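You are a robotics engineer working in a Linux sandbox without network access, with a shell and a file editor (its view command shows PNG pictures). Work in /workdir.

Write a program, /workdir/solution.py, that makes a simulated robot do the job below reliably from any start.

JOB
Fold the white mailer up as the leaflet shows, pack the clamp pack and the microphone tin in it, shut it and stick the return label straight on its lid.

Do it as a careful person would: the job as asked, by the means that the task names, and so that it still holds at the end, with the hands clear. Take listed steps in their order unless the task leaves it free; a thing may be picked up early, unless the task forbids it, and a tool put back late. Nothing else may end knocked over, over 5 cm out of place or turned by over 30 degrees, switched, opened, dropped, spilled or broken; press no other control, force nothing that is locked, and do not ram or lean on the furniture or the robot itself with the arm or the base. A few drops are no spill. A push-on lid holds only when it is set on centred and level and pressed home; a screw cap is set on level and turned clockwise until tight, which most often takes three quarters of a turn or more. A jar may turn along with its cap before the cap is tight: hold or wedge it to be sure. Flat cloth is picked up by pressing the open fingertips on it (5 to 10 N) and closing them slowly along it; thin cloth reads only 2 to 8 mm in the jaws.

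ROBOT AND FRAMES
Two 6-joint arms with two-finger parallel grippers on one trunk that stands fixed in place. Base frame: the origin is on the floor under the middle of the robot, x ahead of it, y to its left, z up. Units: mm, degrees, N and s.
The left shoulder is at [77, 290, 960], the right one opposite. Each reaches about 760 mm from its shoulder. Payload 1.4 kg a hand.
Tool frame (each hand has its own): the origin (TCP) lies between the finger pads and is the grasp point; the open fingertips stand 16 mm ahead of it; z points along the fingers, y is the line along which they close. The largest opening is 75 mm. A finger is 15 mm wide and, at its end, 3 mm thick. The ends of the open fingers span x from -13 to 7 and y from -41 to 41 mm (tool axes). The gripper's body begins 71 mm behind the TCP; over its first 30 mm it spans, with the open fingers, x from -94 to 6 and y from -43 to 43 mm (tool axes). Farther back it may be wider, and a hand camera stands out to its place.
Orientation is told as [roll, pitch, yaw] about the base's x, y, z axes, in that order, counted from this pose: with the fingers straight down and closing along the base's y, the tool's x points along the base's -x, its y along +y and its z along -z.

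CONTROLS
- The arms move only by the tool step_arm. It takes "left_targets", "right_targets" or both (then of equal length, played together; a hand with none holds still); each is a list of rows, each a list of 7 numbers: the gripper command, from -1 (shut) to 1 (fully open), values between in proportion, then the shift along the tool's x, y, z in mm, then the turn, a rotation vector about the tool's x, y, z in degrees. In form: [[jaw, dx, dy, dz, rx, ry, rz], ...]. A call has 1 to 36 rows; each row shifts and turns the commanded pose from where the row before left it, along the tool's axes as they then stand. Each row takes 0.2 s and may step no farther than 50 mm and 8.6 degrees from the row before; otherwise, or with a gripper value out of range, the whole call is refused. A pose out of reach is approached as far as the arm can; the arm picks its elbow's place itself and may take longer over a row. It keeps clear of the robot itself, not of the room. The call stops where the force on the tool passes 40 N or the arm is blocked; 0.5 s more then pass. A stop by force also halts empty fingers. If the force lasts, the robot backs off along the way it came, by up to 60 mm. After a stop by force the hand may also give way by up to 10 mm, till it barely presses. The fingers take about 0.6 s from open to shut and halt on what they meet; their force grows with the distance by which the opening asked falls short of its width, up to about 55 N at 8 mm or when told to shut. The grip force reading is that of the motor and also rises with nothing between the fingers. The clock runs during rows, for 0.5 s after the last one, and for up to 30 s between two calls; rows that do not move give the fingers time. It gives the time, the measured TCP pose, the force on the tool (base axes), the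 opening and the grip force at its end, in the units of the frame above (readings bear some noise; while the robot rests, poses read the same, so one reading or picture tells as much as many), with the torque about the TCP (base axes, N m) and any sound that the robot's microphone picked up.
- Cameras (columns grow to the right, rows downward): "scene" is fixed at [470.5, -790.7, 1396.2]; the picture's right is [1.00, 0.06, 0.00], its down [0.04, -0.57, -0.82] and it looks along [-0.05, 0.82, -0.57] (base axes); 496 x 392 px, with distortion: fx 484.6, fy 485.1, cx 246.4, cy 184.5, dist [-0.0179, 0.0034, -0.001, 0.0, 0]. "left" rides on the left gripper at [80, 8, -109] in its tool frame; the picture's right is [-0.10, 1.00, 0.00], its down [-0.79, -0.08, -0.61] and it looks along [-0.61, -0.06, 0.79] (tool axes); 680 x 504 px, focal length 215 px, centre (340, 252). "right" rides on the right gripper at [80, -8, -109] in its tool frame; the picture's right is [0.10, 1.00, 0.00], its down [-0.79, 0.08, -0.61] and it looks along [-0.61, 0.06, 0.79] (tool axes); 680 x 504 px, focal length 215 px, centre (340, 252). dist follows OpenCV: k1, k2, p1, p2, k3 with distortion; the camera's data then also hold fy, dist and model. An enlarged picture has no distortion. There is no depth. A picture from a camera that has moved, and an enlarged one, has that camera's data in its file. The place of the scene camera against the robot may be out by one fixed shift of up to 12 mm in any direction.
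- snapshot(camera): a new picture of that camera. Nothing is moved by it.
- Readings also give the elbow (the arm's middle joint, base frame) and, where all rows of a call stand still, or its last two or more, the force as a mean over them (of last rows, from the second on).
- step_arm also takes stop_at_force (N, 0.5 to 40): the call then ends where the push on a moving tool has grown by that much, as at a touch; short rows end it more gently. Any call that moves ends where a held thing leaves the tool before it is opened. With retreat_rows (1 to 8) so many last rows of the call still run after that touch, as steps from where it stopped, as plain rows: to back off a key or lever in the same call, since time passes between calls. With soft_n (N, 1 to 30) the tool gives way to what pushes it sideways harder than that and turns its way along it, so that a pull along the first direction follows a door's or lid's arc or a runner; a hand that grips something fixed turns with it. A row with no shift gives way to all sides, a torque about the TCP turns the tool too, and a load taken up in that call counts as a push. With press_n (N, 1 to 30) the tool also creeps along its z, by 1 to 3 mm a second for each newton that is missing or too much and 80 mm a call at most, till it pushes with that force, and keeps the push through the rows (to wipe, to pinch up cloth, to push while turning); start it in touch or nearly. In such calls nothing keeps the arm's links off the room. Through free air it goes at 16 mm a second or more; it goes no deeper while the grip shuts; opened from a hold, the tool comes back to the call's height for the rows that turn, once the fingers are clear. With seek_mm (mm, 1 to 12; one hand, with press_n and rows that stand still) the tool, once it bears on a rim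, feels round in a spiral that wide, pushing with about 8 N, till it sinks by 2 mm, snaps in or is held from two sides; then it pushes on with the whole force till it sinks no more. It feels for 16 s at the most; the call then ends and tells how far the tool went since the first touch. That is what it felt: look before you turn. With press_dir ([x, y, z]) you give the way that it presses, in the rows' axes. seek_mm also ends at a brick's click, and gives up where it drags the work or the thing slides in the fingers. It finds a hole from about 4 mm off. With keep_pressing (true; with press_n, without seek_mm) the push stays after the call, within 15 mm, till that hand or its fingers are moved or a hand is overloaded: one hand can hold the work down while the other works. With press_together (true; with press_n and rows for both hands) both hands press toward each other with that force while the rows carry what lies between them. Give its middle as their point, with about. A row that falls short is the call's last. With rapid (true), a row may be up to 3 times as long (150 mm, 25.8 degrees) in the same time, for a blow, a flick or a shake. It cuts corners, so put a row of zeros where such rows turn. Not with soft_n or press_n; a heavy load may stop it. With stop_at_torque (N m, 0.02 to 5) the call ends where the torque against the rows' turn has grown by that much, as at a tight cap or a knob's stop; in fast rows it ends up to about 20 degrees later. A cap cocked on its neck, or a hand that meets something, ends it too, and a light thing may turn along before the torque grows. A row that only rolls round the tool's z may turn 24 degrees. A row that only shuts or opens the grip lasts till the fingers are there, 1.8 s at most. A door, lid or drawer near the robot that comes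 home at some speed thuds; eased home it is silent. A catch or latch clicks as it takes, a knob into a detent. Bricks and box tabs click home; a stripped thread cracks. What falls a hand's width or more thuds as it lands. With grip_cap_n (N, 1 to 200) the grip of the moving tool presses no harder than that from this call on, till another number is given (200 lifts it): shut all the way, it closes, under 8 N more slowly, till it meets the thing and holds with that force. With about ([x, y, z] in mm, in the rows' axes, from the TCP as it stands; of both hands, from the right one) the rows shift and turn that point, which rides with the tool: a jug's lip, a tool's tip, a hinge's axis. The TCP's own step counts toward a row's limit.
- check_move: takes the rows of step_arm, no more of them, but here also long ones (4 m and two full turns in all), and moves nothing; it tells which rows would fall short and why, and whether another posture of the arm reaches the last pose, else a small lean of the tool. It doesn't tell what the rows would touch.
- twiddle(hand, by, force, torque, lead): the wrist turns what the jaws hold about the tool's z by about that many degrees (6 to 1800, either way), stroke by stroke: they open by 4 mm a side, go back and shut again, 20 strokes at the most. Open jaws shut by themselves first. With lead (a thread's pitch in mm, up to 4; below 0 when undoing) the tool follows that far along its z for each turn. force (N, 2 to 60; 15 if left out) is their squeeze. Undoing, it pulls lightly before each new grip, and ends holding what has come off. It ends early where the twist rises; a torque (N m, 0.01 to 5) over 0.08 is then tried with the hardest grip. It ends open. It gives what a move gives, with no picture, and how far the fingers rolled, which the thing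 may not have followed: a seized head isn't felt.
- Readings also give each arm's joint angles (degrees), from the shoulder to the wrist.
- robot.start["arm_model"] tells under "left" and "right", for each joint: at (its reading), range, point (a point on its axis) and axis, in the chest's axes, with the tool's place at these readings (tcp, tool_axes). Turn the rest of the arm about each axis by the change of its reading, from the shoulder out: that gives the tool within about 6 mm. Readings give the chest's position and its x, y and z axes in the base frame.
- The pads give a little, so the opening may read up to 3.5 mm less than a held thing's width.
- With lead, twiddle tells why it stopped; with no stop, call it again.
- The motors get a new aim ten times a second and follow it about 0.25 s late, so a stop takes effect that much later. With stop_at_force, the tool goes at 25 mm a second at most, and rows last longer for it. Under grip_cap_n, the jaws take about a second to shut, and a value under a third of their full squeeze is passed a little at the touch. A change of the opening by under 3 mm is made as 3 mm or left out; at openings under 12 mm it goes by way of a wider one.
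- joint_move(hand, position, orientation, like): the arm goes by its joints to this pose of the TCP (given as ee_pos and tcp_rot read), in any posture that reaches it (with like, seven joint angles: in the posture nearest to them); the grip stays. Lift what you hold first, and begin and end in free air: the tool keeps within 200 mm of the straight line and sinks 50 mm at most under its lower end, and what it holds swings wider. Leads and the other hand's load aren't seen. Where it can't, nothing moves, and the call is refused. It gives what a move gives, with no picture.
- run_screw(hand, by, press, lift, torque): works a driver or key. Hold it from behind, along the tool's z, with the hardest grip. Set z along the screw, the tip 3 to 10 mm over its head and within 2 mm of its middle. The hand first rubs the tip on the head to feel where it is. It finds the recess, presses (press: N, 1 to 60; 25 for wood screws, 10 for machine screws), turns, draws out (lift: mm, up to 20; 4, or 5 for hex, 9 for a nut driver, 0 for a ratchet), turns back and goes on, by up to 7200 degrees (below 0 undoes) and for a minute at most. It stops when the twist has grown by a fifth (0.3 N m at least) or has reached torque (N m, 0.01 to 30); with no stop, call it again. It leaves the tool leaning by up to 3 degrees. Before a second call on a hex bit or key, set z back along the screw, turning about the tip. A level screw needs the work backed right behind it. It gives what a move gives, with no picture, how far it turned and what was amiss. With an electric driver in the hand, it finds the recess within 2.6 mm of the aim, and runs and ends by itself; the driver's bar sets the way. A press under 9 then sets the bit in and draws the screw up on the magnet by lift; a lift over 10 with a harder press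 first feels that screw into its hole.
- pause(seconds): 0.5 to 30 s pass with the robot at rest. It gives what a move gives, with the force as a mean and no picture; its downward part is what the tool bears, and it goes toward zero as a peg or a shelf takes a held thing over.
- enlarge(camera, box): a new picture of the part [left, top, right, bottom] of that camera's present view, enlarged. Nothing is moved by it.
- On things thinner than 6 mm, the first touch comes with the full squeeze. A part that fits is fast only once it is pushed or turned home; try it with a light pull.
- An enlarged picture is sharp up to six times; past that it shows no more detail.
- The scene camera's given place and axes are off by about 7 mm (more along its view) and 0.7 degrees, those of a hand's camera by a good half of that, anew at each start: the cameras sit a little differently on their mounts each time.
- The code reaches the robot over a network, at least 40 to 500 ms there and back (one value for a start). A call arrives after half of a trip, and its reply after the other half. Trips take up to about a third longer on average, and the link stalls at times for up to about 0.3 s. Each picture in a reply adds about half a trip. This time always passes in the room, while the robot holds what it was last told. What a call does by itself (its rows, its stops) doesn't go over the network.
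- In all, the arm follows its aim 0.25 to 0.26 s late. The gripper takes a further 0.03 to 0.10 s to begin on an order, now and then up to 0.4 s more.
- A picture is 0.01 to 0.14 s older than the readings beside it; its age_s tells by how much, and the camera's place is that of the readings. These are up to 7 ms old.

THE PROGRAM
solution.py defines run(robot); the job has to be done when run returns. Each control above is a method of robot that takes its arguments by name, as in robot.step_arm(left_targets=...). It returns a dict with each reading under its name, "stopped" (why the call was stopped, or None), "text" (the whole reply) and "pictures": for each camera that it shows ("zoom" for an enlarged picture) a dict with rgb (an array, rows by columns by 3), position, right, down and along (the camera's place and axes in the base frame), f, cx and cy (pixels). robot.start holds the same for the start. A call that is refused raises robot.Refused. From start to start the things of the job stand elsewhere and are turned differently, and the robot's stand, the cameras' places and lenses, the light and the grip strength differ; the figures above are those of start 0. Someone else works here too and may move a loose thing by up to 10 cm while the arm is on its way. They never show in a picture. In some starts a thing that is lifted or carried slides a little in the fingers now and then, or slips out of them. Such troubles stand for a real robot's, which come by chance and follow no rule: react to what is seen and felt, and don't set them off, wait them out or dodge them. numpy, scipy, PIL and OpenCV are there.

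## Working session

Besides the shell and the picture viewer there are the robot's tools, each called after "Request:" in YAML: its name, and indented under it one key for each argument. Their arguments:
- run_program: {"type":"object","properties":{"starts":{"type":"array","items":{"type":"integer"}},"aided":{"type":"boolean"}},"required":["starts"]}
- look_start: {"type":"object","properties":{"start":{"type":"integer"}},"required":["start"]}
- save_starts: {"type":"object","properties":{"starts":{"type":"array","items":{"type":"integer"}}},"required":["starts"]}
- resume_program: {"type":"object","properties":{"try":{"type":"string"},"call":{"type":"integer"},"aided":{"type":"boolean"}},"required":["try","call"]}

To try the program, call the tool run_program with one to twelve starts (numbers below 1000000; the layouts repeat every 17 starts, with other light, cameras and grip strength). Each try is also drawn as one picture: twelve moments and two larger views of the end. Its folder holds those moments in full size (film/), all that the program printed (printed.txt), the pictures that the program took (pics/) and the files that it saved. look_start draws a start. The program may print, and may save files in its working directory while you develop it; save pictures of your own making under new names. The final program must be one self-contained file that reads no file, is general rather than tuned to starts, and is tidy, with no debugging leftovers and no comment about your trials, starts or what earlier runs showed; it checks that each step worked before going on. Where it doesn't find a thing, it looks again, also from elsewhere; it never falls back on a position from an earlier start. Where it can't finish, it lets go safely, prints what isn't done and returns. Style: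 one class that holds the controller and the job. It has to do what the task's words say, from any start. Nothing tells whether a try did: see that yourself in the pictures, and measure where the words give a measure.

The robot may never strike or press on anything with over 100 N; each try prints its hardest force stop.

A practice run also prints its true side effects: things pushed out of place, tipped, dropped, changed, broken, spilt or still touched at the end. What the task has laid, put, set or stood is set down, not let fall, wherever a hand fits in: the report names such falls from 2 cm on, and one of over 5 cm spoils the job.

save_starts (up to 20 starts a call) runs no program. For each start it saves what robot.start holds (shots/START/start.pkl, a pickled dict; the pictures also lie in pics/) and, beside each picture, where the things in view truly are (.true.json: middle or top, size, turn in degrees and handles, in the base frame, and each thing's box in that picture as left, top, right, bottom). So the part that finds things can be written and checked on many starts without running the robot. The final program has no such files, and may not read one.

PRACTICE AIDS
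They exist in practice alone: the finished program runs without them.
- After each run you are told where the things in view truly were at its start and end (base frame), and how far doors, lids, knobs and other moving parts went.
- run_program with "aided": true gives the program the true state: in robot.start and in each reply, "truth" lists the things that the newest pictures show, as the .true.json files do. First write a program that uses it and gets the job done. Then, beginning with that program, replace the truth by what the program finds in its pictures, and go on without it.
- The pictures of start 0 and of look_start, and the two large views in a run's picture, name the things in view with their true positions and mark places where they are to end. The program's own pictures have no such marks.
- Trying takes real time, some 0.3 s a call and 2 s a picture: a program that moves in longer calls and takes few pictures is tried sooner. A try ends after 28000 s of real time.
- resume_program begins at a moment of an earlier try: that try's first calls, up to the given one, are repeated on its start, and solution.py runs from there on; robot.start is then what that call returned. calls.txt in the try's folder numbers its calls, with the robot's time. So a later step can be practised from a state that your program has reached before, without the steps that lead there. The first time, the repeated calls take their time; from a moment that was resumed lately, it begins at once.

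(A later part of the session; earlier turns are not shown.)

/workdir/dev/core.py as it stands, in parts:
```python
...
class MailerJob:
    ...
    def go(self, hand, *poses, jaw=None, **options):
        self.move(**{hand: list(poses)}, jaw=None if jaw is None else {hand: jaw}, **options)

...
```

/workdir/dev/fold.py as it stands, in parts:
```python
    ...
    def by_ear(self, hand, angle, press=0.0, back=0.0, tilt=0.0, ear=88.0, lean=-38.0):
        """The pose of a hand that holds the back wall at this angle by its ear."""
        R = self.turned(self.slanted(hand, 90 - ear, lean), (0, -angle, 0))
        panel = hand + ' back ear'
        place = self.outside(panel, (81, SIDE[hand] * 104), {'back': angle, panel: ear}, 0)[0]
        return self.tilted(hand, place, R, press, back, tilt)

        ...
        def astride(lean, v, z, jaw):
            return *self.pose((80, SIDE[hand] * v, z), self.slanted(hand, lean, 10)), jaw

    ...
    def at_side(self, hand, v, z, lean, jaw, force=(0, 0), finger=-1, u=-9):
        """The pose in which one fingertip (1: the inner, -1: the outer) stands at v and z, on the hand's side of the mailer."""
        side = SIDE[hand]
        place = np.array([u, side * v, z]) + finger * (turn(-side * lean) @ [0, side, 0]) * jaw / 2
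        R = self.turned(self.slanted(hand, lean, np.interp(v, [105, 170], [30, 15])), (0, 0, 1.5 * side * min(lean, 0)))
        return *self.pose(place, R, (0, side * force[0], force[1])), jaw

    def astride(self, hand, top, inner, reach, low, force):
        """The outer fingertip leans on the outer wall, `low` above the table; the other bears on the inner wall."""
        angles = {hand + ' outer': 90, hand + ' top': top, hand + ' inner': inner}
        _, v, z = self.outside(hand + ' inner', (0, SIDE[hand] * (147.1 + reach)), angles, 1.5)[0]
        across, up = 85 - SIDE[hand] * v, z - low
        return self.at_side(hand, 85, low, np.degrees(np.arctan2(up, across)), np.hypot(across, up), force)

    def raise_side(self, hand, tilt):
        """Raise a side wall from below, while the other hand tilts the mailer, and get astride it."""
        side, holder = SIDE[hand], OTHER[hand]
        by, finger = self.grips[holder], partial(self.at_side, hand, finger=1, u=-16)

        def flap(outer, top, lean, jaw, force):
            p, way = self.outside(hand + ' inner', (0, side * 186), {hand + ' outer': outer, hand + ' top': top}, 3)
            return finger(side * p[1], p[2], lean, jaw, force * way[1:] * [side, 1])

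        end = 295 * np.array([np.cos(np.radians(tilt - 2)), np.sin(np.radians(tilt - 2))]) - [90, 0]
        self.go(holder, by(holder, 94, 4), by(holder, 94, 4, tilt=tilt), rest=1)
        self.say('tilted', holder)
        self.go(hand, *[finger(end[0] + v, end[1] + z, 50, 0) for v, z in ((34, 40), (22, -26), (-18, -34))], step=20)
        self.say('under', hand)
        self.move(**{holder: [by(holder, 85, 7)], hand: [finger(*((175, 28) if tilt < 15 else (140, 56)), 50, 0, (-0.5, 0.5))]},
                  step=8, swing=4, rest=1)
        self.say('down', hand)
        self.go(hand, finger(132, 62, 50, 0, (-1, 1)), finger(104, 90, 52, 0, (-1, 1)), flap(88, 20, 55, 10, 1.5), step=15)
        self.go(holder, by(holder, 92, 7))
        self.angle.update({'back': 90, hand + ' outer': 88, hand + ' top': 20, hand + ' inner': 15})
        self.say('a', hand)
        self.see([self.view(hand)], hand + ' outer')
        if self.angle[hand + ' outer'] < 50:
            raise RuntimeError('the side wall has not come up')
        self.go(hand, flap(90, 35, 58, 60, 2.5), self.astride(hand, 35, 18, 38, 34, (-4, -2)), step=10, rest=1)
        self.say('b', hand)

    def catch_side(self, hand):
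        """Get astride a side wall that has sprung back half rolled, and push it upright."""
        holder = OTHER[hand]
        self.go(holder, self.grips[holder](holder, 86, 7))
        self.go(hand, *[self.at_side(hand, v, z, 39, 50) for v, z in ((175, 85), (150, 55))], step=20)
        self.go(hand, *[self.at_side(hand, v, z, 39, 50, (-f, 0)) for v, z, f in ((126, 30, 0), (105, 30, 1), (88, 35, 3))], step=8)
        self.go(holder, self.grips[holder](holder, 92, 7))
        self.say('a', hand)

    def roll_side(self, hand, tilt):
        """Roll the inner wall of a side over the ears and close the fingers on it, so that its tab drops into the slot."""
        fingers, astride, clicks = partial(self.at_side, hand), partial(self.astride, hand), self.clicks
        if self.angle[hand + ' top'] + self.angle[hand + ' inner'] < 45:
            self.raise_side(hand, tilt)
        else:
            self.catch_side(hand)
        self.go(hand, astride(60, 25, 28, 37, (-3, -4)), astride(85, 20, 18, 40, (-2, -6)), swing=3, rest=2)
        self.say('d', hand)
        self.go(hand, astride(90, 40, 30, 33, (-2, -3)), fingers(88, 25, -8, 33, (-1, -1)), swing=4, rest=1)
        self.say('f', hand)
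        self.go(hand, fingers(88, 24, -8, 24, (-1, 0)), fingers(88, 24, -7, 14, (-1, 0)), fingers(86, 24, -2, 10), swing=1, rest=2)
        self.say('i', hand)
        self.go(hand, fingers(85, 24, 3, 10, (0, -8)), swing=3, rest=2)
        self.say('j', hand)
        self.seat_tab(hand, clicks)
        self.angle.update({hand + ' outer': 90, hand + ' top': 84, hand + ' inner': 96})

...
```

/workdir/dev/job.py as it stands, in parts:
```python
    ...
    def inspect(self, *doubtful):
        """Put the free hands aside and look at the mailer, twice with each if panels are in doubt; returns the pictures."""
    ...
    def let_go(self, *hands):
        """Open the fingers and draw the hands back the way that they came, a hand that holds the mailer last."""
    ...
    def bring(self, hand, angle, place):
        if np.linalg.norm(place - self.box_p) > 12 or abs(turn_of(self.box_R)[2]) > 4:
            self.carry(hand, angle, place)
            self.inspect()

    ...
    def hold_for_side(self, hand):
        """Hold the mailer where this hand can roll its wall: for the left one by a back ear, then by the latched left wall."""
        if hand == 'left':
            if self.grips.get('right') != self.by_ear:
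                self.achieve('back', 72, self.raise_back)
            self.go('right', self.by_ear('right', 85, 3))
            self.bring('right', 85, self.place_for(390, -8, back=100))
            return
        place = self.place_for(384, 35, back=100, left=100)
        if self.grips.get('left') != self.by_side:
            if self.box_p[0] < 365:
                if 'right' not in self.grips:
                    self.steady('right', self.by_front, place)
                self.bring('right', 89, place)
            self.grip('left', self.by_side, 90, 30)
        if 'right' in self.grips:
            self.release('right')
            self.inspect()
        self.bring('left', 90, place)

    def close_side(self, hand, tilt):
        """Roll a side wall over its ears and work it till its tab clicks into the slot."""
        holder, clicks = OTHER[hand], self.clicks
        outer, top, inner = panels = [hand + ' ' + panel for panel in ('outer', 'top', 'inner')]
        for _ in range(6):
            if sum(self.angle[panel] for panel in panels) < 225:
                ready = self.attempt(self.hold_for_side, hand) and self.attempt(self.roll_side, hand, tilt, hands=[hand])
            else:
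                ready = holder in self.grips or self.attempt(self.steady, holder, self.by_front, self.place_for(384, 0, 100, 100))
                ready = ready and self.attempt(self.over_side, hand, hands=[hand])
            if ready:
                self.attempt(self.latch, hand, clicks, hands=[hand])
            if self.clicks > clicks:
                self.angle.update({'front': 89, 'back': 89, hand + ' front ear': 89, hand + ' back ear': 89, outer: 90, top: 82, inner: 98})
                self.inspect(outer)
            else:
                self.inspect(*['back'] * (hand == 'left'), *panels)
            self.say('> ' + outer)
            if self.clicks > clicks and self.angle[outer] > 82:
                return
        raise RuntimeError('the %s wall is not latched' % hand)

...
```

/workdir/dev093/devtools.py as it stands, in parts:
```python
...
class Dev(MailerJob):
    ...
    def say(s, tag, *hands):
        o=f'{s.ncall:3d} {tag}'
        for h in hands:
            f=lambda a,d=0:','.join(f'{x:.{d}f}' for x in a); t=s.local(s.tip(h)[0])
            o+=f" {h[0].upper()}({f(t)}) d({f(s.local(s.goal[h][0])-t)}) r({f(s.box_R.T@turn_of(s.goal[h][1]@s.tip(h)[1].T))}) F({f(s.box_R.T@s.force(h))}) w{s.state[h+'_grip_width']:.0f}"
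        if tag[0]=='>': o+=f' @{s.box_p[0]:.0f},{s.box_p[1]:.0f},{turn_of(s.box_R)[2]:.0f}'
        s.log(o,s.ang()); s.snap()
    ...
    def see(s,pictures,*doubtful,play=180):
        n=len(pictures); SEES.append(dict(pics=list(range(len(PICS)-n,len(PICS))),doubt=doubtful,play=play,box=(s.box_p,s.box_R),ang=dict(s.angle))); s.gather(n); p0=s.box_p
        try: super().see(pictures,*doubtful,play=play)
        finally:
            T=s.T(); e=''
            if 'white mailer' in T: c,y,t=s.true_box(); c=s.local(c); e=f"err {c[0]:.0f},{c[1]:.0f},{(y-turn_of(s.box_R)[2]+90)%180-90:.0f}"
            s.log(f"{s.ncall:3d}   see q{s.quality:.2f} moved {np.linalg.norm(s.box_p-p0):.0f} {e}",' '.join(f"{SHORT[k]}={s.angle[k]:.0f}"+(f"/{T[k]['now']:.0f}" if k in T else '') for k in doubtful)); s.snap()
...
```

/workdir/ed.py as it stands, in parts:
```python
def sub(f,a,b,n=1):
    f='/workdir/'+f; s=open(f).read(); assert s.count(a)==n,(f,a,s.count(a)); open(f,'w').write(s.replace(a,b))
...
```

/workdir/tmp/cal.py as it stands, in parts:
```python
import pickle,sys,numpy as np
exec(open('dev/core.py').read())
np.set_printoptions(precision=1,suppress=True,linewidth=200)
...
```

```bash
cd /workdir; cut -c1-180 runs/095*/lines.txt | sed -E 's/ (F|RFe|RBe|Ro|Rt|Ri|Rw|Lw)=-?[0-9]+//g'
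```

```text
340 start L(-0,76,28) d(-9,4,-4) r(-1,2,1) F(4,-6,7) w9 B=89 LFe=90 Lo=90 Lt=68 Li=112 |box -1,-5,1 y-0 t0
348   see q0.29 moved 2 err -2,-4,-1 B=90/89 Lo=53 Lt=87/55 Li=31/63
350 carried R(29,-82,35) d(0,-2,-2) r(-0,0,-1) F(-1,-3,1) w2 B=81 Lt=55 Li=63 |box -7,-6,3 y5 t1
352   see q0.33 moved 7 err -2,-1,-0 
356 a L(-13,65,54) d(4,3,-3) r(1,0,1) F(-1,3,1) w50 B=88 LFe=89 LBe=89 Lo=88 Lt=54 Li=62 |box -4,-2,2 y2 t0
357 d L(-20,72,41) d(11,-1,7) r(0,-3,1) F(-0,2,3) w32 B=88 LFe=90 LBe=89 Lo=82 Lt=11 Li=116 |box -6,-3,1 y4 t0
358 f L(-13,72,24) d(4,-0,-1) r(1,-0,-0) F(-2,3,2) w32 B=88 LFe=90 LBe=90 Lo=90 Lt=54 Li=108 |box -6,-3,1 y3 t0
   ! 359 stopped in row 8 (left hand): the held thing left the tool; the commanded pose is now the measured one
   ! 360 stopped in row 7 (left hand): the held thing left the tool; the commanded pose is now the measured one
361 i L(-2,76,25) d(-7,5,-1) r(1,1,-1) F(2,-2,-1) w8 B=88 LFe=90 LBe=90 Lo=90 Lt=60 Li=120 |box 2,-4,2 y-1 t0
362 j L(-4,80,23) d(-5,-0,2) r(-1,1,1) F(4,-7,3) w9 B=88 LFe=90 LBe=90 Lo=90 Lt=59 Li=120 |box 1,-1,1 y-1 t0
363 eased L(-14,77,25) d(5,1,3) r(1,-1,1) F(-0,1,0) w16 B=88 LFe=90 LBe=90 Lo=90 Lt=57 Li=114 |box 1,-0,1 y-1 t0
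364 closed L(-12,81,25) d(3,-0,2) r(-1,-1,1) F(1,-1,-0) w10 B=88 LFe=90 LBe=90 Lo=90 Lt=60 Li=119 |box 1,-0,1 y-1 t0
365 k L(-16,80,17) d(7,-1,2) r(-1,-1,1) F(0,-1,3) w11 B=88 LFe=90 LBe=90 Lo=90 Lt=60 Li=118 |box 1,-0,1 y-1 t0
366 eased L(-13,79,28) d(4,-0,-0) r(1,-1,1) F(-1,2,0) w14 B=88 LFe=90 LBe=90 Lo=90 Lt=57 Li=114 |box 2,1,1 y-2 t0
367 closed L(-12,82,28) d(3,-1,-1) r(-1,-0,1) F(2,-3,0) w9 B=88 LFe=90 LBe=90 Lo=90 Lt=60 Li=119 |box 2,-0,1 y-2 t0
368 k L(-12,81,22) d(3,-1,-4) r(-2,0,1) F(-1,-2,7) w10 B=88 LFe=90 LBe=90 Lo=90 Lt=61 Li=119 |box 2,-0,1 y-2 t0
369 eased L(-14,78,27) d(5,0,1) r(1,-1,1) F(-1,2,-0) w16 B=88 LFe=89 LBe=89 Lo=90 Lt=57 Li=112 |box 2,-0,1 y-2 t0
370 closed L(-12,81,26) d(3,-1,0) r(-1,-1,1) F(1,-2,-1) w10 B=88 LFe=90 LBe=90 Lo=90 Lt=60 Li=119 |box 2,-0,1 y-2 t0
371 k L(-13,81,21) d(4,-2,-2) r(-1,-0,1) F(0,-2,6) w11 B=88 LFe=90 LBe=90 Lo=90 Lt=61 Li=118 |box 2,-0,1 y-2 t0
372 squeezed L(-13,83,22) d(4,-3,2) r(-0,-1,1) F(-0,1,-2) w9 B=89 LFe=90 LBe=90 Lo=90 Lt=62 Li=118 |box 1,2,2 y-1 t0
373 open L(-13,83,23) d(4,-3,1) r(-0,-1,1) F(-1,1,1) w30 B=88 LFe=89 LBe=89 Lo=89 Lt=56 Li=108 |box 1,2,1 y-1 t0
376 pressed L(-14,72,51) d(5,-6,9) r(-2,-2,0) F(-0,-0,11) w0 B=88 LFe=89 LBe=89 Lo=34 Lt=37 Li=90 |box 1,2,1 y-1 t0
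382   see q0.28 moved 5 err -1,-2,-0 B=89/88 Lo=41 Lt=31/26 Li=62/68
382 > left outer @387,-7,4 B=88 Lt=26 Li=68 |box -1,-2,1 y-0 t0
385 carried R(30,-81,34) d(-5,-6,-2) r(-1,1,-1) F(3,2,0) w2 B=82 Lt=26 Li=68 |box -5,-4,3 y4 t1
387   see q0.35 moved 7 err -1,1,-0 
391 a L(-12,65,55) d(3,3,-4) r(1,0,1) F(-2,3,1) w50 B=88 LFe=90 Lo=90 Lt=26 Li=68 |box -4,-1,2 y2 t0
   ! 392 stopped in row 7 (left hand): the held thing left the tool; the commanded pose is now the measured one
393 d L(-19,72,38) d(10,-0,10) r(-0,-2,1) F(2,-1,1) w30 B=88 LFe=89 Lo=85 Lt=29 Li=107 |box -5,-3,1 y3 t0
394 f L(-14,72,22) d(5,-0,1) r(1,-1,-0) F(-2,4,3) w33 B=88 LFe=90 Lo=90 Lt=54 Li=108 |box -5,-3,1 y3 t0
   ! 395 stopped in row 15 (left hand): the held thing left the tool; the commanded pose is now the measured one
396 i L(-3,76,22) d(-6,5,2) r(2,1,-2) F(1,0,-2) w8 B=89 LFe=90 Lo=90 Lt=60 Li=120 |box 0,-4,2 y-0 t0
397 j L(-7,82,21) d(-2,-2,4) r(-2,1,0) F(3,-6,3) w8 B=89 LFe=90 Lo=90 Lt=59 Li=121 |box -3,2,1 y-0 t0
398 eased L(-15,81,24) d(6,-3,4) r(-0,-1,1) F(-1,2,-2) w14 B=89 LFe=90 Lo=90 Lt=57 Li=116 |box -2,3,2 y-0 t0
399 closed L(-13,83,23) d(4,-3,3) r(-1,-1,1) F(1,-1,-1) w10 B=89 LFe=90 Lo=90 Lt=60 Li=119 |box -2,2,2 y-0 t0
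400 k L(-16,83,16) d(7,-3,3) r(-1,-1,1) F(0,-1,2) w11 B=89 LFe=90 Lo=90 Lt=60 Li=118 |box -2,2,1 y-1 t0
401 eased L(-14,81,26) d(5,-2,2) r(-0,-1,1) F(-1,3,1) w15 B=89 LFe=90 Lo=90 Lt=56 Li=114 |box 0,3,2 y-2 t0
402 closed L(-13,83,24) d(4,-2,2) r(-1,-1,1) F(1,-3,-2) w9 B=89 LFe=90 Lo=90 Lt=60 Li=119 |box 0,2,2 y-1 t0
403 k L(-16,83,18) d(7,-3,-0) r(-1,-1,1) F(0,-1,6) w10 B=89 LFe=90 Lo=90 Lt=60 Li=119 |box 0,2,1 y-1 t0
404 eased L(-14,81,29) d(5,-3,-1) r(0,-1,1) F(-2,3,2) w14 B=89 LFe=90 Lo=90 Lt=57 Li=115 |box 1,3,2 y-2 t0
405 closed L(-13,84,25) d(4,-4,1) r(-2,-1,1) F(0,-2,1) w11 B=89 LFe=90 Lo=90 Lt=59 Li=118 |box 1,3,1 y-2 t0
406 k L(-14,84,19) d(5,-5,-0) r(-2,-1,1) F(0,0,4) w11 B=89 LFe=90 Lo=90 Lt=61 Li=118 |box 1,3,1 y-2 t0
407 squeezed L(-16,85,21) d(7,-5,3) r(-1,-1,1) F(-2,3,-1) w9 B=89 LFe=90 Lo=90 Lt=61 Li=118 |box 1,5,2 y-2 t1
408 open L(-14,83,23) d(5,-3,1) r(-1,-1,1) F(-1,1,1) w30 B=89 LFe=89 Lo=89 Lt=54 Li=107 |box 2,5,2 y-2 t0
411 pressed L(-17,74,47) d(8,-8,13) r(-3,-3,-0) F(1,-2,9) w0 B=89 LFe=89 Lo=32 Lt=37 Li=90 |box 2,6,1 y-2 t0
417   see q0.25 moved 9 err -1,-3,-0 B=89/89 Lo=41 Lt=27/26 Li=68/68
417 > left outer @391,-2,2 B=89 Lt=26 Li=68 |box -1,-3,2 y-0 t0
422 a L(-12,64,55) d(3,5,-4) r(1,0,1) F(-2,3,0) w50 B=89 LFe=89 Lo=88 Lt=26 Li=68 |box -2,-4,2 y4 t0
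423 d L(-22,70,41) d(13,2,7) r(1,-3,1) F(-0,0,1) w30 B=89 LFe=89 Lo=84 Lt=4 Li=124 |box -5,-5,1 y6 t0
424 f L(-12,70,24) d(3,1,-1) r(1,-0,-0) F(-3,4,1) w33 B=89 LFe=90 Lo=90 Lt=53 Li=108 |box -4,-5,2 y5 t0
   ! 425 stopped in row 7 (left hand): the held thing left the tool; the commanded pose is now the measured one
   ! 426 stopped in row 7 (left hand): the held thing left the tool; the commanded pose is now the measured one
   ! 427 stopped in row 5 (left hand): the held thing left the tool; the commanded pose is now the measured one
428 i L(-4,75,24) d(-5,6,-0) r(1,1,-0) F(3,-2,-3) w10 B=89 LFe=90 Lo=90 Lt=60 Li=119 |box 2,-5,2 y-0 t0
429 j L(-9,76,18) d(-0,4,7) r(-0,-0,1) F(3,-4,1) w10 B=89 LFe=90 Lo=90 Lt=61 Li=119 |box -0,-6,1 y1 t0
430 eased L(-11,75,22) d(2,4,6) r(1,-1,1) F(0,0,-3) w16 B=89 LFe=90 Lo=90 Lt=57 Li=115 |box -0,-5,1 y1 t0
431 closed L(-10,78,22) d(1,2,4) r(-1,-0,1) F(0,-2,-2) w9 B=89 LFe=90 Lo=90 Lt=60 Li=120 |box 1,-3,2 y1 t0
432 k L(-11,78,21) d(2,1,-3) r(-2,0,1) F(3,-7,5) w9 B=89 LFe=90 Lo=90 Lt=60 Li=120 |box 1,-3,1 y1 t0
433 eased L(-13,76,28) d(4,2,0) r(1,-0,1) F(-2,1,-0) w14 B=89 LFe=90 Lo=90 Lt=56 Li=116 |box 1,-3,2 y-0 t0
434 closed L(-12,79,26) d(3,2,-0) r(-0,-0,1) F(2,-3,0) w10 B=89 LFe=90 Lo=90 Lt=60 Li=120 |box 1,-3,1 y-0 t0
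435 k L(-16,80,17) d(7,0,1) r(-1,-1,1) F(-0,-4,6) w10 B=89 LFe=90 Lo=90 Lt=60 Li=119 |box 1,-2,2 y-0 t0
436 eased L(-14,80,27) d(5,-2,1) r(0,-1,1) F(-2,2,0) w15 B=89 LFe=90 Lo=90 Lt=57 Li=114 |box 3,1,2 y-2 t0
437 closed L(-13,82,25) d(4,-2,2) r(-1,-1,1) F(0,-2,-1) w11 B=89 LFe=90 Lo=90 Lt=60 Li=118 |box 3,1,1 y-2 t0
438 k L(-13,82,19) d(4,-3,-1) r(-1,-0,1) F(1,-1,4) w11 B=89 LFe=90 Lo=90 Lt=60 Li=118 |box 3,1,1 y-2 t0
439 squeezed L(-15,83,22) d(6,-3,2) r(-1,-1,1) F(-1,1,-1) w9 B=90 LFe=90 Lo=90 Lt=61 Li=118 |box 3,2,3 y-1 t1
440 open L(-15,83,23) d(6,-3,1) r(-0,-1,1) F(-1,1,-0) w30 B=89 LFe=89 Lo=89 Lt=56 Li=108 |box 3,2,2 y-1 t0
443 pressed L(-15,73,50) d(6,-7,10) r(-2,-2,-0) F(1,-2,8) w0 LFe=88 Lo=37 Lt=36 Li=90 |box 4,3,1 y-2 t0
449   see q0.22 moved 9 err 1,-5,-0 B=108/89 Lo=41 Lt=29/26 Li=70/69
449 > left outer @393,7,0 B=89 lid=-1 Lt=26 Li=69 |box 1,-5,2 y-0 t0
452 carried R(30,-83,34) d(-4,-5,-1) r(-1,1,-1) F(1,2,-0) w2 B=83 lid=-1 Lt=26 Li=69 |box 9,4,1 y-6 t0
454   see q0.29 moved 9 err 1,-1,-0 
458 a L(-13,64,51) d(4,4,-0) r(1,-0,1) F(0,2,-2) w50 B=89 LFe=89 Lo=88 Lt=26 Li=69 |box -1,-2,1 y1 t0
459 d L(-21,72,35) d(12,0,12) r(-0,-2,0) F(2,-0,0) w31 B=89 LFe=89 Lo=85 Lt=34 Li=105 |box -2,-4,1 y2 t0
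460 f L(-14,71,22) d(5,1,1) r(1,-1,-1) F(-3,3,1) w32 B=89 LFe=90 Lo=90 Lt=53 Li=109 |box -2,-4,1 y2 t0
   ! 461 stopped in row 6 (left hand): the held thing left the tool; the commanded pose is now the measured one
462 i L(-3,77,24) d(-6,4,0) r(1,1,-0) F(2,-1,-0) w10 B=89 LFe=90 Lo=90 Lt=59 Li=119 |box 5,-5,1 y-1 t0
463 j L(-18,79,13) d(9,1,12) r(-0,-2,1) F(4,-3,1) w10 B=89 LFe=90 Lo=90 Lt=60 Li=119 |box 3,-3,1 y-0 t0
464 eased L(-15,78,21) d(6,1,7) r(0,-1,1) F(1,-1,-2) w14 B=89 LFe=90 Lo=90 Lt=58 Li=116 |box 4,-2,1 y-1 t0
465 closed L(-14,80,21) d(5,1,5) r(-1,-1,1) F(2,-2,-0) w14 B=89 LFe=90 Lo=90 Lt=58 Li=116 |box 4,-3,1 y-1 t0
466 k L(-18,79,15) d(9,0,4) r(-1,-1,1) F(-1,-2,3) w11 B=89 LFe=90 Lo=90 Lt=60 Li=118 |box 4,-3,1 y-1 t0
467 eased L(-13,79,25) d(4,-0,3) r(0,-1,1) F(-2,2,0) w16 B=89 LFe=90 Lo=90 Lt=56 Li=115 |box 7,-1,2 y-3 t0
468 closed L(-12,82,24) d(3,-1,2) r(-1,-0,1) F(1,-2,4) w11 B=89 LFe=90 Lo=90 Lt=60 Li=119 |box 7,-1,2 y-3 t0
469 k L(-14,81,19) d(5,-1,-1) r(-1,-1,1) F(-2,-0,7) w11 B=89 LFe=90 Lo=90 Lt=60 Li=119 |box 7,-2,1 y-3 t0
470 eased L(-14,80,27) d(5,-1,1) r(0,-1,1) F(-3,1,-0) w14 B=89 LFe=90 Lo=90 Lt=57 Li=116 |box 8,-0,2 y-3 t0
471 closed L(-13,82,25) d(4,-2,2) r(-1,-1,0) F(2,-2,-0) w11 B=89 LFe=90 Lo=90 Lt=59 Li=119 |box 8,-0,1 y-3 t0
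472 k L(-13,81,21) d(4,-2,-2) r(-1,-0,1) F(-0,-1,5) w11 B=89 LFe=90 Lo=90 Lt=60 Li=118 |box 8,-0,1 y-3 t0
473 squeezed L(-16,82,23) d(7,-2,1) r(-1,-1,1) F(-4,3,0) w9 B=90 LFe=90 Lo=90 Lt=61 Li=119 |box 5,0,2 y-2 t0
474 open L(-12,78,25) d(3,2,-1) r(0,-0,1) F(-2,1,0) w30 B=89 LFe=89 Lo=88 Lt=52 Li=104 |box 7,0,1 y-3 t0
477 pressed L(-14,72,48) d(5,-6,12) r(-3,-2,-1) F(0,-1,9) w0 B=89 LFe=89 Lo=33 Lt=36 Li=90 |box 6,0,1 y-3 t0
   poor fit 0.09
484   see q0.28 moved 7 err 0,-4,-1 B=89/89 Lo=41 Lt=37/26 Li=56/69
484 > left outer @406,3,-8 B=89 lid=-1 Lt=26 Li=69 |box 0,-4,1 y-1 t0
487 carried R(30,-83,34) d(-4,-6,-2) r(-1,0,-0) F(2,2,0) w2 B=83 lid=-1 Lt=26 Li=69 |box 13,7,1 y-9 t0
489   see q0.27 moved 16 err 1,-2,-0 
493 a L(-12,65,50) d(3,4,1) r(1,-0,1) F(1,2,-1) w50 B=89 LFe=89 Lo=88 Lt=26 Li=69 |box -0,-3,1 y-0 t0
494 d L(-20,71,35) d(11,1,13) r(0,-3,0) F(2,-1,-1) w31 B=89 LFe=89 Lo=85 Lt=32 Li=106 |box -1,-3,1 y1 t0
495 f L(-14,71,22) d(5,0,1) r(1,-1,-0) F(-3,2,1) w33 B=89 LFe=90 Lo=89 Lt=52 Li=110 |box -1,-3,1 y1 t0
   ! 496 stopped in row 14 (left hand): the held thing left the tool; the commanded pose is now the measured one
497 i L(-7,77,22) d(-2,4,2) r(1,0,-2) F(1,-3,-2) w8 B=89 LFe=90 Lo=90 Lt=60 Li=120 |box 2,-4,2 y-0 t0
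498 j L(-8,78,20) d(-1,2,4) r(-2,0,1) F(4,-6,5) w9 B=89 LFe=90 Lo=90 Lt=59 Li=120 |box 2,-4,1 y-0 t0
499 eased L(-15,77,21) d(6,1,7) r(0,-1,1) F(-0,-1,-3) w16 B=89 LFe=90 Lo=90 Lt=58 Li=115 |box 2,-3,1 y-0 t0
500 closed L(-15,79,21) d(6,1,5) r(-1,-1,1) F(2,-2,0) w11 B=89 LFe=90 Lo=90 Lt=58 Li=118 |box 2,-3,2 y-1 t0
501 k L(-16,80,17) d(7,-1,1) r(-2,-1,2) F(1,-3,4) w9 B=89 LFe=90 Lo=90 Lt=61 Li=119 |box 1,-1,2 y-1 t0
502 eased L(-15,79,25) d(6,-0,3) r(-0,-1,1) F(-2,1,0) w13 B=89 LFe=90 Lo=90 Lt=58 Li=116 |box 2,-1,2 y-1 t0
503 closed L(-14,81,24) d(5,-0,2) r(-2,-1,1) F(2,-2,0) w9 B=89 LFe=90 Lo=90 Lt=60 Li=120 |box 2,-1,1 y-1 t0
504 k L(-15,81,22) d(6,-1,-3) r(-2,-1,2) F(-1,-2,9) w9 B=89 LFe=90 Lo=90 Lt=61 Li=119 |box 2,-1,1 y-1 t0
505 eased L(-14,78,29) d(5,1,-1) r(0,-1,1) F(-3,2,1) w16 B=89 LFe=90 Lo=90 Lt=56 Li=113 |box 3,-1,2 y-2 t0
506 closed L(-12,82,28) d(3,-2,-2) r(-1,-1,1) F(3,-2,2) w10 B=89 LFe=90 Lo=90 Lt=59 Li=119 |box 3,-1,1 y-2 t0
507 k L(-12,81,22) d(3,-2,-4) r(-1,-0,1) F(-2,-0,5) w11 B=89 LFe=90 Lo=90 Lt=60 Li=118 |box 3,-1,1 y-2 t0
508 squeezed L(-13,82,24) d(4,-2,0) r(-0,-1,1) F(-2,1,-2) w9 B=89 LFe=90 Lo=90 Lt=61 Li=118 |box 2,0,2 y-1 t0
509 open L(-13,82,24) d(4,-2,-0) r(-0,-1,1) F(-2,1,0) w30 B=89 LFe=90 Lo=89 Lt=56 Li=108 |box 3,0,1 y-1 t0
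512 pressed L(-13,74,50) d(4,-8,10) r(-3,-2,-1) F(1,-1,9) w0 LFe=89 Lo=35 Lt=36 Li=90 |box 4,2,1 y-2 t0
   poor fit 0.19
519   see q0.29 moved 7 err -0,-3,0 B=88/89 Lo=41 Lt=36/26 Li=57/69
519 > left outer @408,7,-11 B=89 lid=-1 Lt=26 Li=69 |box -0,-3,1 y0 t0
522 carried R(31,-82,34) d(-3,-8,-2) r(-1,1,-0) F(1,2,-0) w2 B=83 lid=-1 Lt=26 Li=69 |box 17,10,1 y-11 t0
   poor fit 0.09
525   see q0.26 moved 21 err 2,-2,-0 
529 a L(-12,65,50) d(3,4,1) r(1,-0,1) F(2,2,-1) w50 LFe=89 Lo=87 Lt=26 Li=69 |box 3,-4,1 y-1 t0
530 d L(-22,71,34) d(13,1,14) r(0,-3,0) F(3,-0,-1) w32 B=89 LFe=89 Lo=86 Lt=36 Li=104 |box 1,-4,1 y-0 t0
531 f L(-16,70,21) d(7,1,2) r(1,-1,-0) F(-4,5,4) w32 B=89 LFe=90 Lo=90 Lt=52 Li=109 |box 1,-4,1 y-0 t0
   ! 532 stopped in row 6 (left hand): the held thing left the tool; the commanded pose is now the measured one
533 i L(-6,77,23) d(-3,4,1) r(1,0,-0) F(3,-1,-1) w10 B=90 LFe=90 Lo=90 Lt=59 Li=119 |box 7,-5,1 y-3 t0
534 j L(-17,79,14) d(8,1,10) r(-1,-2,1) F(3,-3,2) w10 B=90 LFe=90 Lo=90 Lt=60 Li=119 |box 5,-5,1 y-2 t0
535 eased L(-15,77,20) d(6,2,8) r(1,-1,1) F(-0,0,-2) w14 B=90 LFe=90 Lo=90 Lt=58 Li=116 |box 5,-4,1 y-2 t0
536 closed L(-15,79,20) d(6,2,6) r(-1,-2,1) F(1,-2,-1) w10 B=90 LFe=90 Lo=90 Lt=60 Li=120 |box 5,-5,1 y-2 t0
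537 k L(-15,78,17) d(6,1,1) r(-1,-1,1) F(-1,-0,5) w11 B=90 LFe=90 Lo=90 Lt=60 Li=118 |box 5,-4,1 y-2 t0
538 eased L(-13,76,25) d(4,2,3) r(0,-1,1) F(-1,-0,0) w16 B=90 LFe=90 Lo=90 Lt=56 Li=114 |box 6,-3,1 y-3 t0
539 closed L(-13,79,24) d(4,2,2) r(-1,-1,1) F(1,-2,-0) w11 B=90 LFe=90 Lo=90 Lt=59 Li=119 |box 6,-3,2 y-3 t0
540 k L(-13,79,20) d(4,1,-2) r(-1,-0,1) F(0,-1,6) w11 B=90 LFe=90 Lo=90 Lt=60 Li=118 |box 6,-3,1 y-3 t0
541 eased L(-13,77,26) d(4,2,2) r(1,-1,1) F(-1,1,-1) w15 B=90 LFe=90 Lo=90 Lt=57 Li=114 |box 5,-4,1 y-3 t0
542 closed L(-12,79,25) d(3,1,1) r(-1,-1,1) F(2,-3,-1) w12 B=90 LFe=90 Lo=90 Lt=58 Li=117 |box 6,-3,1 y-3 t0
543 k L(-13,79,20) d(4,0,-1) r(-1,-1,1) F(-0,-2,4) w12 B=90 LFe=90 Lo=90 Lt=59 Li=117 |box 6,-3,1 y-3 t0
544 squeezed L(-15,80,21) d(6,-0,3) r(-0,-1,1) F(-2,0,-2) w9 B=90 LFe=90 Lo=90 Lt=61 Li=119 |box 4,-2,2 y-2 t0
545 open L(-12,79,24) d(3,1,0) r(-0,-0,1) F(-1,1,-1) w30 B=90 LFe=89 Lo=89 Lt=53 Li=107 |box 6,-1,1 y-3 t0
548 pressed L(-10,71,51) d(1,-5,9) r(-2,-1,-1) F(3,-2,10) w0 LFe=89 Lo=37 Lt=36 Li=90 |box 5,-0,1 y-3 t0
   poor fit 0.17
555   see q0.28 moved 5 err 1,-2,-0 B=89/90 Lo=41 Lt=38/26 Li=54/69
555 > left outer @412,8,-13 B=90 lid=-1 Lt=26 Li=69 |box 1,-2,1 y-0 t0
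ERR the left wall is not latched ['close_side:1644']
```

```bash
cd /workdir; python3 - <<'EOF'
from ed import *
C,F,J,S,T='dev/core.py','dev/fold.py','dev/job.py','dev/see.py','dev/things.py'
sub(F,'''        self.say('b', hand)

''','''        self.say('b', hand)
        self.go(hand, self.astride(hand, 60, 25, 28, 37, (-3, -4)), self.astride(hand, 85, 20, 18, 40, (-2, -6)), swing=3, rest=2)
        self.say('d', hand)

''')
sub(F,'''        self.go(hand, astride(60, 25, 28, 37, (-3, -4)), astride(85, 20, 18, 40, (-2, -6)), swing=3, rest=2)
        self.say('d', hand)
        self.go(hand, astride(90,''','''        self.go(hand, self.astride(hand, 90,''')
sub(F,'''        fingers, astride, clicks = partial(self.at_side, hand), partial(self.astride, hand), self.clicks''','''        fingers, clicks = partial(self.at_side, hand), self.clicks''')
sub(F,'''        self.go(holder, self.grips[holder](holder, 92, 7))
        self.say('a', hand)
''','''        self.go(holder, self.grips[holder](holder, 92, 7))
        self.say('a', hand)
        self.go(hand, self.at_side(hand, 85, 43, 45, 36, (-3, 0)), step=5)
        self.say('d', hand)
''')
sub(F,'Raise a side wall from below, while the other hand tilts the mailer, and get astride it.','Raise a side wall from below, while the other hand tilts the mailer, get astride it and crease its top strip.')
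sub(J,'''            self.go('right', self.by_ear('right', 85, 3))
            self.bring('right', 85,''','''                self.bring('right', 85,''')
sub(J,"self.inspect(*['back'] * (hand == 'left'), *panels)","self.inspect(*['back'] * (holder not in self.grips), *panels)")
EOF
sed -n '/def hold_for_side/,/place = /p' dev/job.py
cat > dev/e48.py <<'EOF'
def experiment(s):
    s.say('start','left'); s.go('left',jaw=35,rest=2); s.let_go('left')
    s.angle.update({'left outer':90,'left top':84,'left inner':96})
    s.inspect('left outer','left top','left inner')
    s.roll_side('left',13)
EOF
python3 mk.py dev/e48.py 093_start140:340
```

```text
    def hold_for_side(self, hand):
        """Hold the mailer where this hand can roll its wall: for the left one by a back ear, then by the latched left wall."""
        if hand == 'left':
            if self.grips.get('right') != self.by_ear:
                self.achieve('back', 72, self.raise_back)
                self.bring('right', 85, self.place_for(390, -8, back=100))
            return
        place = self.place_for(384, 35, back=100, left=100)
```

Request:
resume_program:
  try: "093_start140"
  call: 340
  aided: true

```text
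start 140: the program ran to its end; ended at 608 s after 18 calls; force stops 0; side effects: ml box right back ear is still touched; ml box left side is still touched; ml box left inner is still touched; picture: runs/096_start140/film.png
truly, at the start (base frame, mm): white mailer middle [419.0, -56.0, 741.0], turned -113.0 degrees; clamp pack middle [552.0, 277.0, 752.0], turned -140.0 degrees; white mailer inside top [423.0, -58.0, 743.0], turned -113.0 degrees; microphone tin middle [608.0, 199.0, 752.0], turned -144.0 degrees; return label middle [565.0, -445.0, 815.0], turned -76.0 degrees; white mailer right inner wall middle [350.0, -217.0, 741.0], turned to -0.0 degrees (shut 90.0, open 0.0); white mailer right wall top middle [362.0, -188.0, 741.0], turned to -0.0 degrees (shut 90.0, open 0.0); white mailer right outer wall middle [375.0, -159.0, 741.0], turned to -0.0 degrees (shut 90.0, open 0.0); white mailer right front ear middle [306.0, -119.0, 741.0], turned to -0.0 degrees (shut 90.0, open 0.0); white mailer right back ear middle [451.0, -181.0, 741.0], turned to 0.0 degrees (shut 90.0, open 0.0); white mailer front wall middle [346.0, -25.0, 741.0], turned to 0.0 degrees (shut 90.0, open 0.0); white mailer right lid wing middle [528.0, -204.0, 741.0], turned to 0.0 degrees (shut 90.0, open 0.0); white mailer back wall middle [493.0, -88.0, 741.0], turned to -0.0 degrees (shut 90.0, open 0.0); white mailer lid middle [564.0, -119.0, 741.0], turned to -0.0 degrees (shut 90.0, open 0.0); white mailer left front ear middle [387.0, 69.0, 741.0], turned to -0.0 degrees (shut 90.0, open 0.0); white mailer left outer wall middle [463.0, 47.0, 741.0], turned to -0.0 degrees (shut 90.0, open 0.0)
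truly, at the end (base frame, mm): white mailer middle [384.0, -23.0, 741.0], turned -88.0 degrees; clamp pack middle [552.0, 277.0, 752.0], turned -140.0 degrees; microphone tin middle [608.0, 199.0, 752.0], turned -144.0 degrees; return label middle [565.0, -445.0, 815.0], turned -76.0 degrees; white mailer left front ear middle [352.0, 56.0, 769.0], turned to 89.5 degrees (shut 90.0, open 0.0); white mailer right back ear middle [416.0, -103.0, 769.0], turned to 88.6 degrees (shut 90.0, open 0.0); white mailer left outer wall middle [381.0, 60.0, 770.0], turned to 89.6 degrees (shut 90.0, open 0.0); white mailer left inner wall middle [382.0, 54.0, 772.0], turned to 99.9 degrees (shut 90.0, open 0.0); white mailer left wall top middle [381.0, 57.0, 799.0], turned to 80.4 degrees (shut 90.0, open 0.0); white mailer right front ear middle [357.0, -101.0, 769.0], turned to 97.4 degrees (shut 90.0, open 0.0); white mailer right outer wall middle [388.0, -135.0, 744.0], turned to 4.6 degrees (shut 90.0, open 0.0); white mailer right wall top middle [389.0, -167.0, 746.0], turned to 0.8 degrees (shut 90.0, open 0.0); white mailer right lid wing middle [441.0, -114.0, 849.0], turned to 1.3 degrees (shut 90.0, open 0.0); white mailer front wall middle [332.0, -25.0, 770.0], turned to 88.8 degrees (shut 90.0, open 0.0); white mailer back wall middle [436.0, -21.0, 770.0], turned to 89.0 degrees (shut 90.0, open 0.0); white mailer right inner wall middle [390.0, -198.0, 749.0], turned to 0.4 degrees (shut 90.0, open 0.0)
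truly, parts that move: white mailer right inner wall turns from 90 (shut) to 0 (open) degrees: -0 at the start, -0 to 0.4 on the way, 0.4 at the end; white mailer right wall top turns from 90 (shut) to 0 (open) degrees: -0 at the start, -0 to 0.8 on the way, 0.8 at the end; white mailer right outer wall turns from 90 (shut) to 0 (open) degrees: -0 at the start, -0 to 4.8 on the way, 4.6 at the end; white mailer right front ear turns from 90 (shut) to 0 (open) degrees: -0 at the start, -0 to 97.5 on the way, 97.4 at the end; white mailer right back ear turns from 90 (shut) to 0 (open) degrees: 0 at the start, 0 to 94.1 on the way, 88.6 at the end; white mailer front wall turns from 90 (shut) to 0 (open) degrees: 0 at the start, 0 to 88.9 on the way, 88.8 at the end; white mailer right lid wing turns from 90 (shut) to 0 (open) degrees: 0 at the start, 0 to 1.3 on the way, 1.3 at the end; white mailer back wall turns from 90 (shut) to 0 (open) degrees: -0 at the start, -0 to 89 on the way, 89 at the end
```

```bash
cd /workdir; cut -c1-180 runs/096*/lines.txt | sed -E 's/ (F|B|LFe|LBe|RFe|RBe|Ro|Rt|Ri|Rw|Lw)=-?[0-9]+//g; s/ r\([-0-9,]*\)//' | grep -v "held thing"
```

```text
340 start L(-0,76,28) d(-9,4,-4) F(4,-6,7) w9 Lo=90 Lt=68 Li=112 |box -1,-5,1 y-0 t0
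348   see q0.29 moved 2 err -2,-3,-0 Lo=54 Lt=85/55 Li=33/63
352 a L(-13,64,55) d(4,4,-5) F(-1,2,0) w50 Lo=86 Lt=54 Li=62 |box -3,-4,1 y3 t0
353 d L(-12,66,60) d(3,6,-4) F(0,1,2) w36 Lo=90 Lt=54 Li=62 |box -7,-7,1 y6 t0
355 f L(-7,67,25) d(-2,5,-2) F(-2,4,2) w33 Lo=90 Lt=74 Li=83 |box 3,-7,1 y-1 t0
356 i L(-7,75,23) d(-2,6,1) F(2,-3,-1) w10 Lo=90 Lt=77 Li=103 |box 4,-8,1 y-1 t0
   ! 357 heard: click
358 j L(-13,76,15) d(4,4,9) F(3,-4,1) w10 Lo=90 Lt=80 Li=100 |box 3,-6,1 y-1 t0
```

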